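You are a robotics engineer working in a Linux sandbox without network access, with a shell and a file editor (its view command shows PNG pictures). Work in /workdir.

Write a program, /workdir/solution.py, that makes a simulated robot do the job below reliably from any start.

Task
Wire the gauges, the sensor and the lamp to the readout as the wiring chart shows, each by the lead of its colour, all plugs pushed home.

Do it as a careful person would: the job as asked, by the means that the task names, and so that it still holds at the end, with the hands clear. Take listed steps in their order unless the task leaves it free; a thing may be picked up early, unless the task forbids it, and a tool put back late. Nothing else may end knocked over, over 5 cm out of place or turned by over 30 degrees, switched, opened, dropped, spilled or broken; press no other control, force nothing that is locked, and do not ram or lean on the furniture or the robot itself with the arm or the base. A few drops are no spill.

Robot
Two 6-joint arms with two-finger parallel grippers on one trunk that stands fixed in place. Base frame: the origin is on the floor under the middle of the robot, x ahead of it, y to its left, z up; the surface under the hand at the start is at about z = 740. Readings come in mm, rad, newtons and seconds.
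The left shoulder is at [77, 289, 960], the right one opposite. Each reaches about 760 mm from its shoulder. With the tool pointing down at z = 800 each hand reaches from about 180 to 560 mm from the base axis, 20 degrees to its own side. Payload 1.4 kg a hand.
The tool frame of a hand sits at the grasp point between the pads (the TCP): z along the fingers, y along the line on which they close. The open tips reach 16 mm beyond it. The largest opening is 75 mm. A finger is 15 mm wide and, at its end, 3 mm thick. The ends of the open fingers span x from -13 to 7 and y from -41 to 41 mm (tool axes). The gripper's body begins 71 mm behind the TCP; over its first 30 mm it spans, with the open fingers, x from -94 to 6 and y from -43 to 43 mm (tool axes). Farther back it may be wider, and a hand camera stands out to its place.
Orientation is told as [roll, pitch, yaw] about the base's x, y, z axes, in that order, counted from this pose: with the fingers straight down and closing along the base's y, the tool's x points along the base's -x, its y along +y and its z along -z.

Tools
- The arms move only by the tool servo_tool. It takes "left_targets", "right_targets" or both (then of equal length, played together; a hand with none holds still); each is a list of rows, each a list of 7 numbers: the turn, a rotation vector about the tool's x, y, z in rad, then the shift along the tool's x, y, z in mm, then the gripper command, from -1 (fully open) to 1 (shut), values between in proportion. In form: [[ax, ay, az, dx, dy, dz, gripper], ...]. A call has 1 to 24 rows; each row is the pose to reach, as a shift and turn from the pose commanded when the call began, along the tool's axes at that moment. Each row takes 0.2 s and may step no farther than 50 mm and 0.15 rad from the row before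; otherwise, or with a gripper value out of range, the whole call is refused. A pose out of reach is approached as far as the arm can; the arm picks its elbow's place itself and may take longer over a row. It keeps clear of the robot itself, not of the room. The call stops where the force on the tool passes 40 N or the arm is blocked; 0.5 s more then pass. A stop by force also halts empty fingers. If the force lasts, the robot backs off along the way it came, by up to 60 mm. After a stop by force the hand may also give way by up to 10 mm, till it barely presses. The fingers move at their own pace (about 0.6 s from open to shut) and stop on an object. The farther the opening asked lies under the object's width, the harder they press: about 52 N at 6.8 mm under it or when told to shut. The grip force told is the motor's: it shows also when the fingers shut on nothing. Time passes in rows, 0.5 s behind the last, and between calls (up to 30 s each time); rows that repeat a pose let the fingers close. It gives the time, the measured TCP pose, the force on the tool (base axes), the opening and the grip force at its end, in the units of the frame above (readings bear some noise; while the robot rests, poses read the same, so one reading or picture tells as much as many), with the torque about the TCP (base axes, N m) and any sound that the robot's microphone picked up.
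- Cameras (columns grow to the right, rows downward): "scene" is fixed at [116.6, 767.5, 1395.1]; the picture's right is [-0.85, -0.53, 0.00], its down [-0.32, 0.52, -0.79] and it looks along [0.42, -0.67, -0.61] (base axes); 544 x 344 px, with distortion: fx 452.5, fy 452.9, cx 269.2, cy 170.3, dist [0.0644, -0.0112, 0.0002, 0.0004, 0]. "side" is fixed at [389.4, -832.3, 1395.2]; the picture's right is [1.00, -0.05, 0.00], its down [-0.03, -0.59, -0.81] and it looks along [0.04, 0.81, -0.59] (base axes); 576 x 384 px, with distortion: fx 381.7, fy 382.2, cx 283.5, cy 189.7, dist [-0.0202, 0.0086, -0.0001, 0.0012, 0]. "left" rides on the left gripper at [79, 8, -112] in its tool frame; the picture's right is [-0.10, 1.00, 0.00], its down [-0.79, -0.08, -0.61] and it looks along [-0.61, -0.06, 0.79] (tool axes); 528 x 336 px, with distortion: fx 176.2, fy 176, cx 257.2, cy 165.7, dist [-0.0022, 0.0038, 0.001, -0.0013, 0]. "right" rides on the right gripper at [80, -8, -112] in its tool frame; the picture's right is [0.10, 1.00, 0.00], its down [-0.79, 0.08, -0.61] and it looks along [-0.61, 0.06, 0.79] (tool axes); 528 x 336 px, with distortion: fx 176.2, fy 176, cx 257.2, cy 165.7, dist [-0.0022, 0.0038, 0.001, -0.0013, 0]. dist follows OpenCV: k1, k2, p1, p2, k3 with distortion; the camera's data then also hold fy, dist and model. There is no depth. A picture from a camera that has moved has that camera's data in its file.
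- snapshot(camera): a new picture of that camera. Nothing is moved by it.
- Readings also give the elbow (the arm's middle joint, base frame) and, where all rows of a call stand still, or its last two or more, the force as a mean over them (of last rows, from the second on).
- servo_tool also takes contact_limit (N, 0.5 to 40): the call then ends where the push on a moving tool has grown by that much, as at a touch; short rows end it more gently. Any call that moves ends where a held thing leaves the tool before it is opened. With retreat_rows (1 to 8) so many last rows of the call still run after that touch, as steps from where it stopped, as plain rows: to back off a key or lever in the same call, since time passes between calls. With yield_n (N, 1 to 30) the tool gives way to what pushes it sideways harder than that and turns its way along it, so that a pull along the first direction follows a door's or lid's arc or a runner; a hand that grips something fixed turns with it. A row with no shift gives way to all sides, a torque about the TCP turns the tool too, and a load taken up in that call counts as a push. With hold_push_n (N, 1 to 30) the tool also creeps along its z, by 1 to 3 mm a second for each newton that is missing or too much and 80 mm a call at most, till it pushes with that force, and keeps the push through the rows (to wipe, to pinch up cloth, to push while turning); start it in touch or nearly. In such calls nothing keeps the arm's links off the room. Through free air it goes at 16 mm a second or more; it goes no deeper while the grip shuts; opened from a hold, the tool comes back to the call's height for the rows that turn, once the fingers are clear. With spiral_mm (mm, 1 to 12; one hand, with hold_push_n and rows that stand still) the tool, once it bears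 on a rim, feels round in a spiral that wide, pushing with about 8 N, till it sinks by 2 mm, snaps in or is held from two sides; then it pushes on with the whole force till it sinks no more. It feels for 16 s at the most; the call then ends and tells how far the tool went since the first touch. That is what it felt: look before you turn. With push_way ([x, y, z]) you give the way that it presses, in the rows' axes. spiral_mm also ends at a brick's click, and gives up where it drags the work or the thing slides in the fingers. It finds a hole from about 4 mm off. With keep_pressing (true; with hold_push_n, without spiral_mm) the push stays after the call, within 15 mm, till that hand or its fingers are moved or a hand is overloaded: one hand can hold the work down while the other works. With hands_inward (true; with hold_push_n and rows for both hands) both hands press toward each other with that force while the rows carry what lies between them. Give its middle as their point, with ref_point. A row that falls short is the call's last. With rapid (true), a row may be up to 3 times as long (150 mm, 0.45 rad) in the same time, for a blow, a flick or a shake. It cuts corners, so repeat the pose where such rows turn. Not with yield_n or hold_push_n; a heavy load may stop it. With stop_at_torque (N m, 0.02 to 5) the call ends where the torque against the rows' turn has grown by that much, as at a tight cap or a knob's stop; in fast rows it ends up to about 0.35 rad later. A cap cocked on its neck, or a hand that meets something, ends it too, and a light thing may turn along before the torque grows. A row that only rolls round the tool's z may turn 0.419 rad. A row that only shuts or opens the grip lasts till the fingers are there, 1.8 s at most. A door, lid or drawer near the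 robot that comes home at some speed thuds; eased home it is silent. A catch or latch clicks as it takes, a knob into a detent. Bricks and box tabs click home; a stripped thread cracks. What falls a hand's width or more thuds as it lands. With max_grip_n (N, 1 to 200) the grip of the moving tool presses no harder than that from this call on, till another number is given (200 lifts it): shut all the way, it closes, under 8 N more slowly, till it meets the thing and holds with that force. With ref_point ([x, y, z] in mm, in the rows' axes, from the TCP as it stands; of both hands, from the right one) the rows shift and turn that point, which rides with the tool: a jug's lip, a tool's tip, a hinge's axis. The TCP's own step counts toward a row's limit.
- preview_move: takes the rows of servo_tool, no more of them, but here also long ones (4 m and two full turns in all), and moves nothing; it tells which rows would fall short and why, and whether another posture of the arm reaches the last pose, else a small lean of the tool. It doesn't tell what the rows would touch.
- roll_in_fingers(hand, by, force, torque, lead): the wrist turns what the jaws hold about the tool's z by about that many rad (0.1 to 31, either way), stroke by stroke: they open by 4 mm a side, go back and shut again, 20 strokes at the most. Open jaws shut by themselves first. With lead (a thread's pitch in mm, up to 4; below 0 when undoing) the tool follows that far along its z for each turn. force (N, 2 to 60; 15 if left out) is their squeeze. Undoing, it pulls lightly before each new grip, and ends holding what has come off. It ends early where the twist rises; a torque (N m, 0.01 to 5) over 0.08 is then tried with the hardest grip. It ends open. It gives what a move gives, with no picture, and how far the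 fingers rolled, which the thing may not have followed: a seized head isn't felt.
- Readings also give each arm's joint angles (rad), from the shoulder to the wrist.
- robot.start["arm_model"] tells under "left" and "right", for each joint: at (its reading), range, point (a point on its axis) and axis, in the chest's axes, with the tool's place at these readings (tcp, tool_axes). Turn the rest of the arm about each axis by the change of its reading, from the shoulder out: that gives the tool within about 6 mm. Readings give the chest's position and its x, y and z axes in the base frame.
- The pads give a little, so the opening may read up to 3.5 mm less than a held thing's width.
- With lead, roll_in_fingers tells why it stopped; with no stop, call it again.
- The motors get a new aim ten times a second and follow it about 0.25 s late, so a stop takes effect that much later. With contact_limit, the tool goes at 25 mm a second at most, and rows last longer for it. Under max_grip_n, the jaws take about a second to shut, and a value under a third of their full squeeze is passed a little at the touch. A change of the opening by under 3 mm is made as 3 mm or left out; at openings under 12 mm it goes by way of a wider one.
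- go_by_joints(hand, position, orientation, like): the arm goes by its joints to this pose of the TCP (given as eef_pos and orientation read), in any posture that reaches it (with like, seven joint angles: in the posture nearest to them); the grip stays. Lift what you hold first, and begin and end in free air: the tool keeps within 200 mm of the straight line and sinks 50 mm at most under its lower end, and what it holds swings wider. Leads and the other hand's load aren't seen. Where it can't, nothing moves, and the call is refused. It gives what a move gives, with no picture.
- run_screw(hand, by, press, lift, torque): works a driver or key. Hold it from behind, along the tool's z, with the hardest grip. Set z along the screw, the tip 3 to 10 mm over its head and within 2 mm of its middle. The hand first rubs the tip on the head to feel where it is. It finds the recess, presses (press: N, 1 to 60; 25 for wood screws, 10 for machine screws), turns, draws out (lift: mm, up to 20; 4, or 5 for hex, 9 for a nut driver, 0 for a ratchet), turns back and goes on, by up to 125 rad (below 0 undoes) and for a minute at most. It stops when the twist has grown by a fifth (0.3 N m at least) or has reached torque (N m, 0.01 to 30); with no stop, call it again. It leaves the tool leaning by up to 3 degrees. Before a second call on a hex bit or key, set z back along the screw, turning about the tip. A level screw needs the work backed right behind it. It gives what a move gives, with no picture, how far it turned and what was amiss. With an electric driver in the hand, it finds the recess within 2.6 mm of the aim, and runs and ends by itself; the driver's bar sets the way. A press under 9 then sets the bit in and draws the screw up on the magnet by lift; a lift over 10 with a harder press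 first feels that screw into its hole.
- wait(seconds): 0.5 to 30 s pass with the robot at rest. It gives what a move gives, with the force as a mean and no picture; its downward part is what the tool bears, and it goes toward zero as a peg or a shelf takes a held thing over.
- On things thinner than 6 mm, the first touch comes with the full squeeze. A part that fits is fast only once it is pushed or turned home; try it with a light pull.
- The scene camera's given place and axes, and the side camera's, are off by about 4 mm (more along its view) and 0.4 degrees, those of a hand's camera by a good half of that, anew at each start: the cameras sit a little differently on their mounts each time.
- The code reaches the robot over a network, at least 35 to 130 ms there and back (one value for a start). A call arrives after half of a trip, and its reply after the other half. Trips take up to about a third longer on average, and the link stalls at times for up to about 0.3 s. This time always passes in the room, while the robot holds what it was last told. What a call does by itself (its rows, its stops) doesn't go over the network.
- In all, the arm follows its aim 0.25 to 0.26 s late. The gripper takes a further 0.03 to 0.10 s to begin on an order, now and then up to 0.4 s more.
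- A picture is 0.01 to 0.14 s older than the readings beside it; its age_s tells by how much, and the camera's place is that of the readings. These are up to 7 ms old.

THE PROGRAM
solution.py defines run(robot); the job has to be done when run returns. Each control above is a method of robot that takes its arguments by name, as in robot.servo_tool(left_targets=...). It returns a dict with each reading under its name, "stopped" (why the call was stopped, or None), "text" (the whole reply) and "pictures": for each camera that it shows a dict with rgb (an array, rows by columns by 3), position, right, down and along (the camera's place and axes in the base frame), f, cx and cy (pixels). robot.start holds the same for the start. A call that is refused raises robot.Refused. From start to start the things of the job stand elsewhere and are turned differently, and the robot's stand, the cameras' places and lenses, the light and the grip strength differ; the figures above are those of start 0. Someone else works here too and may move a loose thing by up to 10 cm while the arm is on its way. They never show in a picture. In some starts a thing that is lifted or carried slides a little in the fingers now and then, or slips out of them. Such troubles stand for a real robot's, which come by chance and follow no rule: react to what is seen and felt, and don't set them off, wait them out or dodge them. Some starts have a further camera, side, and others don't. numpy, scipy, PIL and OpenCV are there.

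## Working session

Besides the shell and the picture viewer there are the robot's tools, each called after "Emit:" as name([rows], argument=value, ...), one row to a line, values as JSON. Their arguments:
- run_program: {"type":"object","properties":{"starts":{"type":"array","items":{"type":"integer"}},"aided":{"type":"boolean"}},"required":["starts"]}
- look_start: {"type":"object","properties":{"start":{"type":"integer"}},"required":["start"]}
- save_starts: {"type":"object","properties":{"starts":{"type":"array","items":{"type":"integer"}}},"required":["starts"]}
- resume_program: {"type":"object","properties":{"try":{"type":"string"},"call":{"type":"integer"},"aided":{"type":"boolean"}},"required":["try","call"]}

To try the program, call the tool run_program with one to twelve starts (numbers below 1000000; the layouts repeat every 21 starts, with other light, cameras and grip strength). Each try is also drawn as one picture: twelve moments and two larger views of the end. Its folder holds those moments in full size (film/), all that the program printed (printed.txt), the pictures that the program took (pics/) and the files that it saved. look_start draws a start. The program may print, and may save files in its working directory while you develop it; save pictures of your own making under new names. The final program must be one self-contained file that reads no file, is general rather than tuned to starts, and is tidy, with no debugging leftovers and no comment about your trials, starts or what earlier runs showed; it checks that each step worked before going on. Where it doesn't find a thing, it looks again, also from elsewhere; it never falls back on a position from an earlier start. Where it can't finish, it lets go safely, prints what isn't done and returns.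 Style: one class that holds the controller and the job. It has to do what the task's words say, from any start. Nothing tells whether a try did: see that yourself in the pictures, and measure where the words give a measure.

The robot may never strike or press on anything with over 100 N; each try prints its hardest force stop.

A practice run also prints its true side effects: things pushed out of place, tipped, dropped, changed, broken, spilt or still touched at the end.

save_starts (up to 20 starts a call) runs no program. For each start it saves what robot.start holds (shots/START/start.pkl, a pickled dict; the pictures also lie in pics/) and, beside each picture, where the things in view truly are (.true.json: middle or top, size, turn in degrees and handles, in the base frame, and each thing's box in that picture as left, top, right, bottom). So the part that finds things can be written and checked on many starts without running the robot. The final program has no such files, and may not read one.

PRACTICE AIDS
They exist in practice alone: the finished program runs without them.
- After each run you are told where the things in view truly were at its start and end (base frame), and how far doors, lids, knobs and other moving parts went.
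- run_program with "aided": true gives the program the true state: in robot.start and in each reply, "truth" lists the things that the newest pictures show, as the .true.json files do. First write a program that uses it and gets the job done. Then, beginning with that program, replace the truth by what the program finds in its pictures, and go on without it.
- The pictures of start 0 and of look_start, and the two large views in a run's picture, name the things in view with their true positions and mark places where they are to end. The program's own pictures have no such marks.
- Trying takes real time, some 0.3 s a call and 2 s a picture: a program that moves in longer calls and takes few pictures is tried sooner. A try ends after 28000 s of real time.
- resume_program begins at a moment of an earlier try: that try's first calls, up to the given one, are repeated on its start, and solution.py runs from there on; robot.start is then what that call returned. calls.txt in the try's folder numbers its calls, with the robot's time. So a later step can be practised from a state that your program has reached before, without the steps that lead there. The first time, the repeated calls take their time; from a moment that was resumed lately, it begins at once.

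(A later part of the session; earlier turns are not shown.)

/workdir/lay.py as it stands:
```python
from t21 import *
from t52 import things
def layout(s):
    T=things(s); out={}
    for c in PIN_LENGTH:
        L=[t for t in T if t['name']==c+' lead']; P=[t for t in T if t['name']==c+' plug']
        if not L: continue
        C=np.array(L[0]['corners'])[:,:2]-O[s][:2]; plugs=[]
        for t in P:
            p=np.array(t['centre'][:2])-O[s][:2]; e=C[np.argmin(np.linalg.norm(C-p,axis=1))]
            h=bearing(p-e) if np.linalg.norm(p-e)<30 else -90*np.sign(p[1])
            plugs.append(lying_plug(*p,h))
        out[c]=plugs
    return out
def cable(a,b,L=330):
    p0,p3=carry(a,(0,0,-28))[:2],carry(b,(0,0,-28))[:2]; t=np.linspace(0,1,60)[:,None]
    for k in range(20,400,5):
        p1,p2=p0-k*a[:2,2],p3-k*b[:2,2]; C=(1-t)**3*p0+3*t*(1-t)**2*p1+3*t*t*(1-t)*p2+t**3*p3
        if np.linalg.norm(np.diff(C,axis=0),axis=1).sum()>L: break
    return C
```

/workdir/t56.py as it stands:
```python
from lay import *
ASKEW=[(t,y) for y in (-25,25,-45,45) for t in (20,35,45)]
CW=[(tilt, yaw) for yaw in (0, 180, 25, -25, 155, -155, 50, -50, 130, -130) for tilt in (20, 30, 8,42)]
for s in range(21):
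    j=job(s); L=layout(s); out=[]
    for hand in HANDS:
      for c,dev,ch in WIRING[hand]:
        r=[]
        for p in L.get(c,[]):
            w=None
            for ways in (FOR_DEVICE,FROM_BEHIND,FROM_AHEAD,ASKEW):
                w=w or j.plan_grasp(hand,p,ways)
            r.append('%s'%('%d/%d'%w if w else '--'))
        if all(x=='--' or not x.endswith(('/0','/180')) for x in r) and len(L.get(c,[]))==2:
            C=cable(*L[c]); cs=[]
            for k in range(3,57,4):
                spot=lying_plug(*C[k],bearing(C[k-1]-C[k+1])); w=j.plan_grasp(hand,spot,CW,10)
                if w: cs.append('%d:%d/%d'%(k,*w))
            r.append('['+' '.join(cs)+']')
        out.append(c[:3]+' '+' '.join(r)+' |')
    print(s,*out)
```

```bash
cd /workdir; cp -r src src_033; python t52.py; python t56.py 2>&1 | cut -c1-230
```

```text
0 red 40/0 40/0 | yel 25/0 15/0 | bla 35/-45 25/0 | blu 40/0 40/0 | ora 45/-25 40/0 |
1 red 40/0 40/0 | yel 40/0 40/0 | bla -- -- [] | blu 35/0 25/0 | ora 25/0 15/0 |
2 red 15/0 25/0 | yel 40/0 40/0 | bla 45/-25 40/0 | blu 15/180 15/180 | ora 15/180 15/180 |
3 red 35/45 35/0 | yel 15/0 40/0 | bla -- -- [51:42/25 55:42/25] | blu 0/180 5/0 | ora 40/0 40/0 |
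4 red 40/0 40/0 | yel 40/0 40/0 | bla 35/-25 25/0 | blu 40/0 40/0 | ora 45/-45 40/0 |
5 red 40/0 40/0 | yel 40/0 40/0 | bla 35/-45 25/0 | blu 45/-45 15/180 | ora 40/0 40/0 |
6 red -- 35/45 [39:42/-25 43:42/-25 47:42/-25 51:42/-25 55:30/-25] | yel 40/0 40/0 | bla -- 30/180 | blu 40/0 40/0 | ora 30/180 35/0 |
7 red 40/0 40/0 | yel 40/0 35/0 | bla 35/-45 25/0 | blu 25/0 15/0 | ora 40/0 35/0 |
8 red -- 20/25 [7:42/50 11:42/50 15:42/50 19:42/50 23:42/25 27:42/0 31:30/0 35:30/0 39:30/0 43:30/0 47:30/-25 51:20/-25 55:42/-155] | yel 35/0 25/0 | bla 45/-25 40/0 | blu 40/0 40/0 | ora 40/0 40/0 |
9 red 35/45 35/0 | yel 15/0 15/0 | bla 45/-25 -- [3:42/-25 7:42/-25 11:42/0 15:42/0 19:30/0 23:20/0 27:20/0 31:20/0 35:20/25 39:20/155 43:20/155 47:30/180 51:30/180] | blu 40/0 40/0 | ora 15/0 40/0 |
10 red 40/0 40/0 | yel 40/0 40/0 | bla -- -- [51:42/25 55:42/25] | blu 15/180 15/180 | ora 40/0 35/0 |
11 red -- 40/0 | yel 40/0 25/0 | bla 35/-25 35/0 | blu 40/0 35/0 | ora 40/0 40/0 |
12 red 15/180 15/180 | yel 5/0 15/180 | bla 45/-45 15/0 | blu 40/0 40/0 | ora 40/0 40/0 |
13 red 40/0 40/0 | yel 40/0 40/0 | bla 35/-45 40/0 | blu 25/0 15/0 | ora 25/0 25/0 |
14 red 35/45 15/0 | yel 40/0 40/0 | bla 40/0 40/0 | blu 40/0 40/0 | ora 40/0 40/0 |
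15 red -- 35/25 [19:42/50 23:42/50 27:42/25 31:42/0 35:42/0 39:42/0 43:30/-25 47:30/-25 51:30/-25 55:42/-25] | yel 40/0 40/0 | bla -- -- [55:42/50] | blu 15/0 5/0 | ora 40/0 40/0 |
16 red 30/180 15/180 | yel 40/0 40/0 | bla 35/-45 25/0 | blu 40/0 40/0 | ora 5/0 40/0 |
17 red -- 15/180 | yel 40/0 35/0 | bla -- -- [] | blu 40/0 40/0 | ora 25/0 40/0 |
18 red 35/25 35/0 | yel 40/0 40/0 | bla 45/-25 | blu 40/0 40/0 | ora 25/0 40/0 |
19 red 40/0 40/0 | yel 40/0 40/0 | bla -- 20/-25 [3:42/-130 7:42/-130 11:42/-130 31:42/-25 35:42/0 39:42/0 43:42/0 47:42/0 51:30/25 55:30/25] | blu 40/0 40/0 | ora 25/0 15/0 |
20 red -- 5/0 | yel 40/0 40/0 | bla -- -- [47:42/50 51:42/50 55:42/50] | blu 40/0 40/0 | ora 40/0 40/0 |
```

View /workdir/v/a.png

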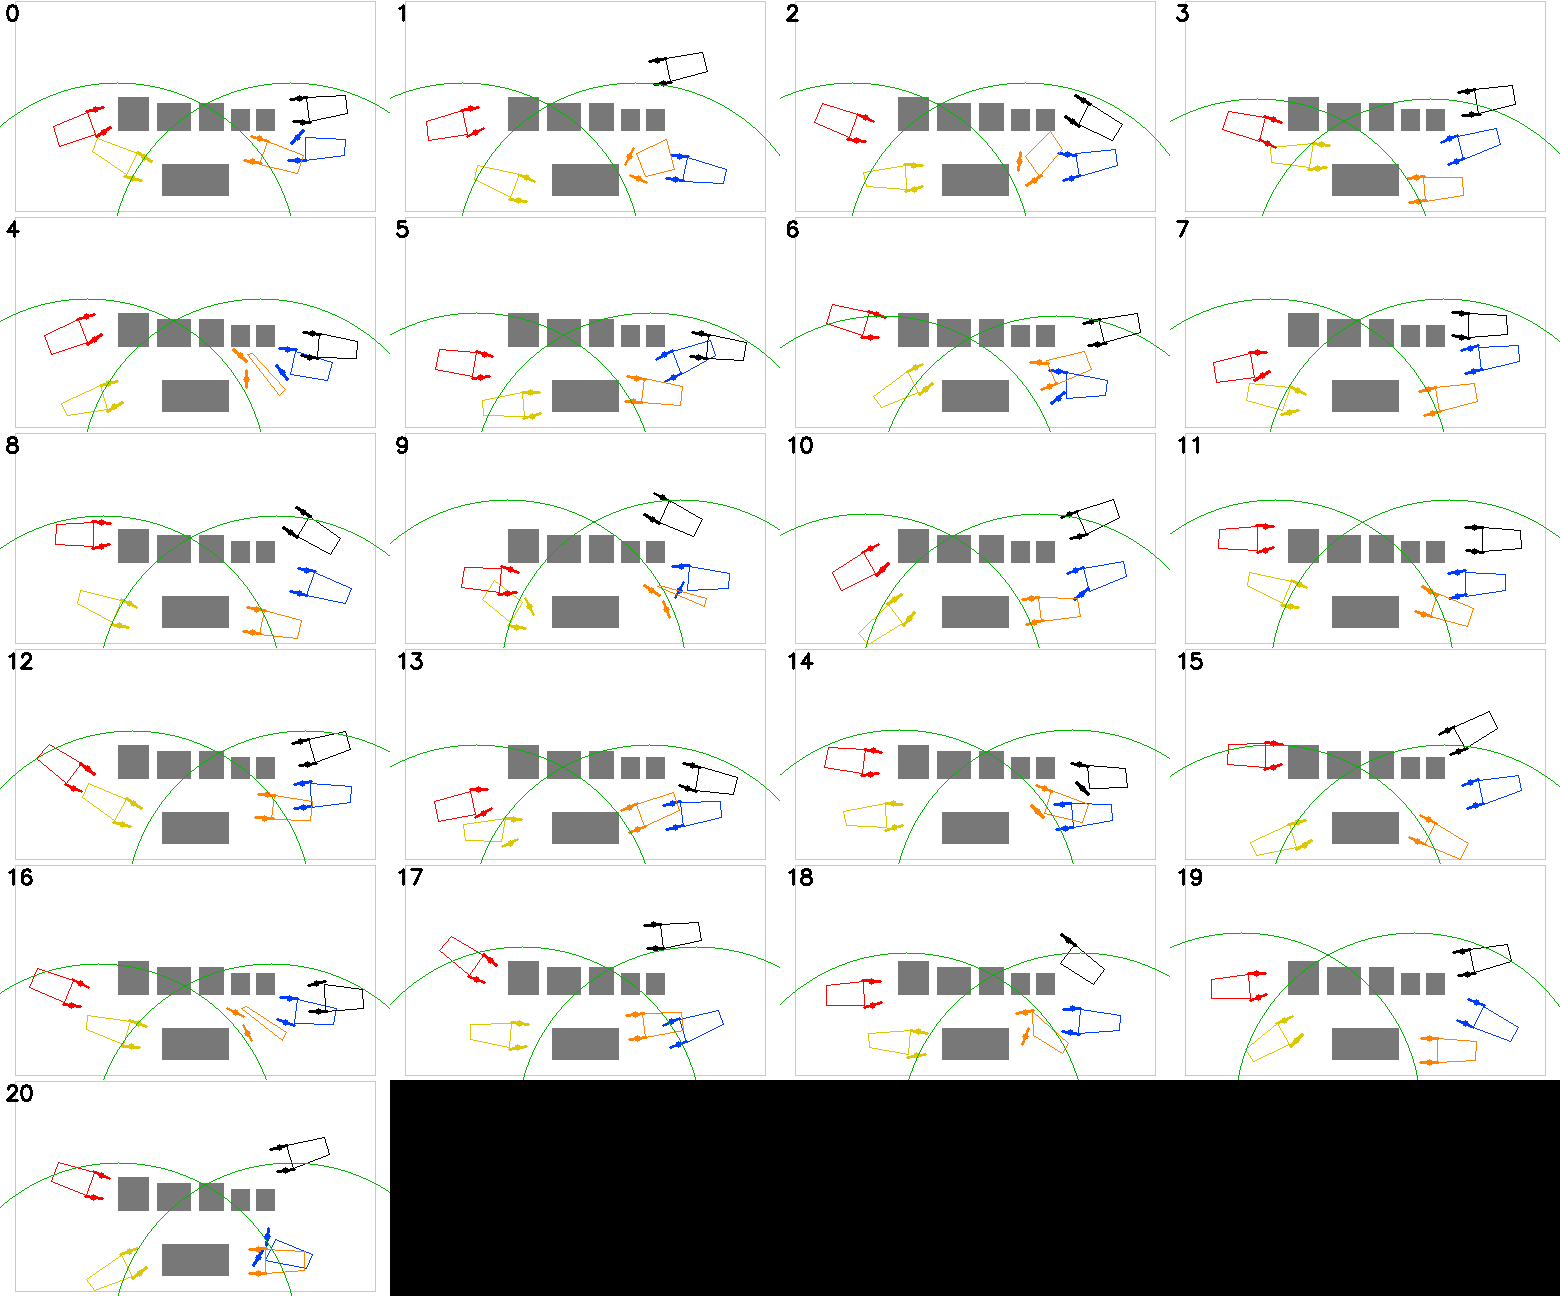

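```bash
cd /workdir; nproc; ls runs | tail -12; head -c 1500 runs/029_start12/calls.txt; echo; wc -l runs/029_start12/calls.txt; tail -3 runs/029_start12/calls.txt | cut -c1-200
```

```text
2
028_start0
028_start12
029_start12
029_start2
030_start0
030_start2
031_start1
031_start9
032_start0
032_start9
033_start19
033_start7
1 0.9 s snapshot
2 5.0 s servo_tool
3 5.1 s snapshot
4 7.7 s servo_tool
5 10.6 s servo_tool
6 10.7 s snapshot
7 15.1 s servo_tool
8 15.2 s snapshot
9 17.0 s servo_tool
10 17.1 s snapshot
11 18.3 s servo_tool
12 18.4 s snapshot
13 19.7 s servo_tool
14 19.9 s snapshot
15 21.2 s servo_tool
16 22.5 s servo_tool
17 27.4 s servo_tool
18 27.5 s snapshot
19 29.1 s servo_tool
20 30.3 s servo_tool
21 31.4 s servo_tool
22 36.9 s servo_tool
23 37.7 s servo_tool
24 37.8 s snapshot
25 43.1 s servo_tool
26 43.2 s snapshot
27 45.1 s servo_tool
28 45.2 s snapshot
29 46.5 s servo_tool
30 46.6 s snapshot
31 48.0 s servo_tool
32 48.2 s snapshot
33 49.7 s servo_tool
34 51.0 s servo_tool
35 56.5 s servo_tool
36 57.5 s servo_tool
37 57.6 s snapshot
38 59.2 s servo_tool
39 59.4 s snapshot
40 60.9 s servo_tool
41 61.7 s servo_tool
42 62.5 s servo_tool
43 63.4 s servo_tool
44 64.2 s servo_tool
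45 65.0 s servo_tool
46 65.9 s servo_tool
47 67.0 s servo_tool
48 67.8 s servo_tool
49 68.7 s servo_tool
50 69.5 s servo_tool
51 70.3 s servo_tool
52 71.2 s servo_tool
53 72.0 s servo_tool
54 73.1 s servo_tool
55 74.0 s servo_tool
56 74.8 s servo_tool
57 75.6 s servo_tool
58 76.5 s servo_tool
59 77.3 s servo_tool
60 78.2 s servo_tool
61 79.3 s servo_tool
62 80.1 s servo_tool
63 81.0 s servo_tool
64 81.9 s servo_tool
65 82.7 s servo_tool
66 83.6 s servo_tool
67 84.5 s servo_tool
68 85.3 s servo_tool
69 87.5 s servo_tool
70 89.6 s servo_tool
71 91.6 s servo_tool
72 93.7 s servo_tool
73 95.6 s servo_tool
74 96.4 s 
940 runs/029_start12/calls.txt
938 1181.1 s servo_tool
939 1182.2 s servo_tool
940 1186.3 s servo_tool
```

```bash
cd /workdir; grep -hE "LAID|hang|BEND|PICK" runs/033_start19/log.txt runs/033_start7/log.txt | awk '/hang/{h=$0;next} /LAID/{print h; print; next} {print}' | cut -c1-150 | head -70
```

```text
BEND outward 78.94768633618015
  PICK [155. 353.] h-96 (40, 0)
  hang [149. 368. 401.] [ 65. 402.  62.] tilt 7 h72 minx 64 top 389
LAID red 0 0 (150, 370.0) [ 72. 323.  10.] tilt 82 h58 minx -8 top 63
  hang [ 78. 371. 401.] [ -5. 396.  60.] tilt 5 h90 minx -5 top 389
LAID red 0 1 (80, 370.0) [ 11. 306.   9.] tilt 86 h72 minx -46 top 62
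  hang [147. 474. 400.] [111. 538.  64.] tilt 16 h45 minx 76 top 388
LAID red 0 2 (150, 475.0) [ 64. 381.   8.] tilt 90 h36 minx -52 top 27
  hang [199. 457. 400.] [ 90. 492.  65.] tilt 9 h124 minx 92 top 388
LAID red 0 3 (200, 455.0) [ 89. 349.   8.] tilt 90 h22 minx -46 top 27
  hang [110. 438. 398.] [ 31. 478.  58.] tilt 8 h90 minx 28 top 386
LAID red 0 4 (110, 435.0) [ 27. 429.   8.] tilt 90 h61 minx -52 top 27
BEND outward -169.94845988483422
  PICK [ 29. 423.] h51 (40, 0)
  hang [150. 372. 401.] [ 70. 426.  62.] tilt 7  minx 67 top 390
LAID red 1 0 (150, 370.0) [ 66. 324.  13.] tilt 70 h62 minx 54 top 28
  hang [ 79. 372. 400.] [  6. 373.  59.] tilt 7  minx 2 top 388
LAID red 1 1 (80, 370.0) [ 27. 301.   8.] tilt 90 h62 minx -43 top 45
  hang [146. 475. 398.] [ 90. 482.  56.] tilt 9  minx 80 top 387
LAID red 1 2 (150, 475.0) [ 34. 412.   8.] tilt 91 h49 minx -61 top 27
  hang [199. 455. 401.] [ 88. 481.  66.] tilt 3  minx 89 top 389
LAID red 1 3 (200, 455.0) [107. 374.   8.] tilt 90 h51 minx -31 top 34
  hang [110. 436. 400.] [ 48. 452.  58.] tilt 7  minx 41 top 389
LAID red 1 4 (110, 435.0) [ 12. 406.   8.] tilt 90 h84 minx -50 top 26
BEND outward 79.06479465078482
  PICK [  68. -341.] h63 (40, 0)
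  hang [ 150. -355.  400.] [  71. -350.   57.] tilt 3  minx 68 top 387
LAID blue 0 0 (150, -355.0) [  41. -284.    9.] tilt 85 h-57 minx -44 top 57
  hang [  77. -357.  398.] [  -9. -388.   60.] tilt 8 h-76 minx -10 top 386
LAID blue 0 1 (80, -355.0) [  -2. -223.    8.] tilt 90 h-59 minx -77 top 53
  hang [ 110. -466.  401.] [   4. -482.   61.] tilt 6 h-117 minx 5 top 387
LAID blue 0 4 (110, -465.0) [  52. -417.    8.] tilt 90 h-42 minx -62 top 26
BEND outward -143.85279469629876
  PICK [  55. -418.] h-51 (40, 0)
  hang [ 148. -356.  401.] [  77. -343.   61.] tilt 6  minx 70 top 390
LAID blue 1 0 (150, -355.0) [  69. -220.    8.] tilt 90 h-62 minx -44 top 41
  hang [  76. -356.  399.] [   5. -347.   59.] tilt 6  minx -1 top 388
LAID blue 1 1 (80, -355.0) [   9. -259.    8.] tilt 90 h-83 minx -59 top 35
  hang [ 108. -468.  399.] [ -28. -429.   72.] tilt 13 h135 minx -24 top 386
LAID blue 1 4 (110, -465.0) [  35. -372.    8.] tilt 90 h-66 minx -53 top 36
BEND outward 78.94408179827006
  PICK [ 65. 338.] h-84 (40, 0)
  hang [148. 373. 398.] [ 66. 406.  60.] tilt 7 h72 minx 65 top 388
LAID red 0 0 (150, 370.0) [ 45. 314.  11.] tilt 90 h66 minx -24 top 52
  hang [ 82. 371. 404.] [ 26. 409.  66.] tilt 9 h45 minx 10 top 394
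LAID red 0 1 (80, 370.0) [ 21. 265.   8.] tilt 90 h56 minx -57 top 55
  hang [147. 476. 404.] [ 84. 559.  75.] tilt 18 h76 minx 72 top 394
LAID red 0 2 (150, 475.0) [ 49. 449.   8.] tilt 90 h63 minx -26 top 28
  hang [198. 458. 395.] [121. 504.  59.] tilt 10 h76 minx 119 top 385
LAID red 0 3 (200, 455.0) [113. 379.   8.] tilt 90 h25 minx -21 top 30
  hang [108. 431. 401.] [ 33. 461.  62.] tilt 7 h76 minx 31 top 391
LAID red 0 4 (110, 435.0) [ 33. 423.   8.] tilt 90 h56 minx -51 top 24
BEND outward -154.8490193530987
  PICK [ 31. 413.] h54 (40, 0)
  hang [150. 371. 402.] [ 83. 341.  61.] tilt 11 h-37 minx 73 top 389
LAID red 1 0 (150, 370.0) [ 54. 231.  11.] tilt 90 h64 minx -43 top 63
  hang [ 76. 373. 398.] [ 26. 342.  59.] tilt 14 h-34 minx 4 top 385
LAID red 1 1 (80, 370.0) [-20. 341.  10.] tilt 90 h77 minx -26 top 27
  hang [150. 472. 401.] [ 88. 525.  59.] tilt 10  minx 81 top 387
LAID red 1 2 (150, 475.0) [ 45. 405.  10.] tilt 81 h79 minx -39 top 40
  hang [198. 456. 400.] [121. 494.  59.] tilt 6  minx 117 top 387
LAID red 1 3 (200, 455.0) [106. 352.   8.] tilt 90 h48 minx -35 top 36
  hang [109. 438. 400.] [ 46. 451.  57.] tilt 8  minx 39 top 387
LAID red 1 4 (110, 435.0) [ 20. 402.  13.] tilt 99 h84 minx -45 top 23
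BEND outward 79.14868889444276
  PICK [  80. -368.] h96 (15, 0)
  hang [ 150. -355.  399.] [  94. -384.   43.] tilt 9 h-76 minx 92 top 381
LAID blue 0 0 (150, -355.0) [  76. -254.   10.] tilt 81 h-48 minx -33 top 65
  hang [  79. -353.  401.] [  12. -372.   44.] tilt 7 h-90 minx 12 top 382
LAID blue 0 1 (80, -355.0) [  22. -272.   11.] tilt 90 h-68 minx -48 top 59
```

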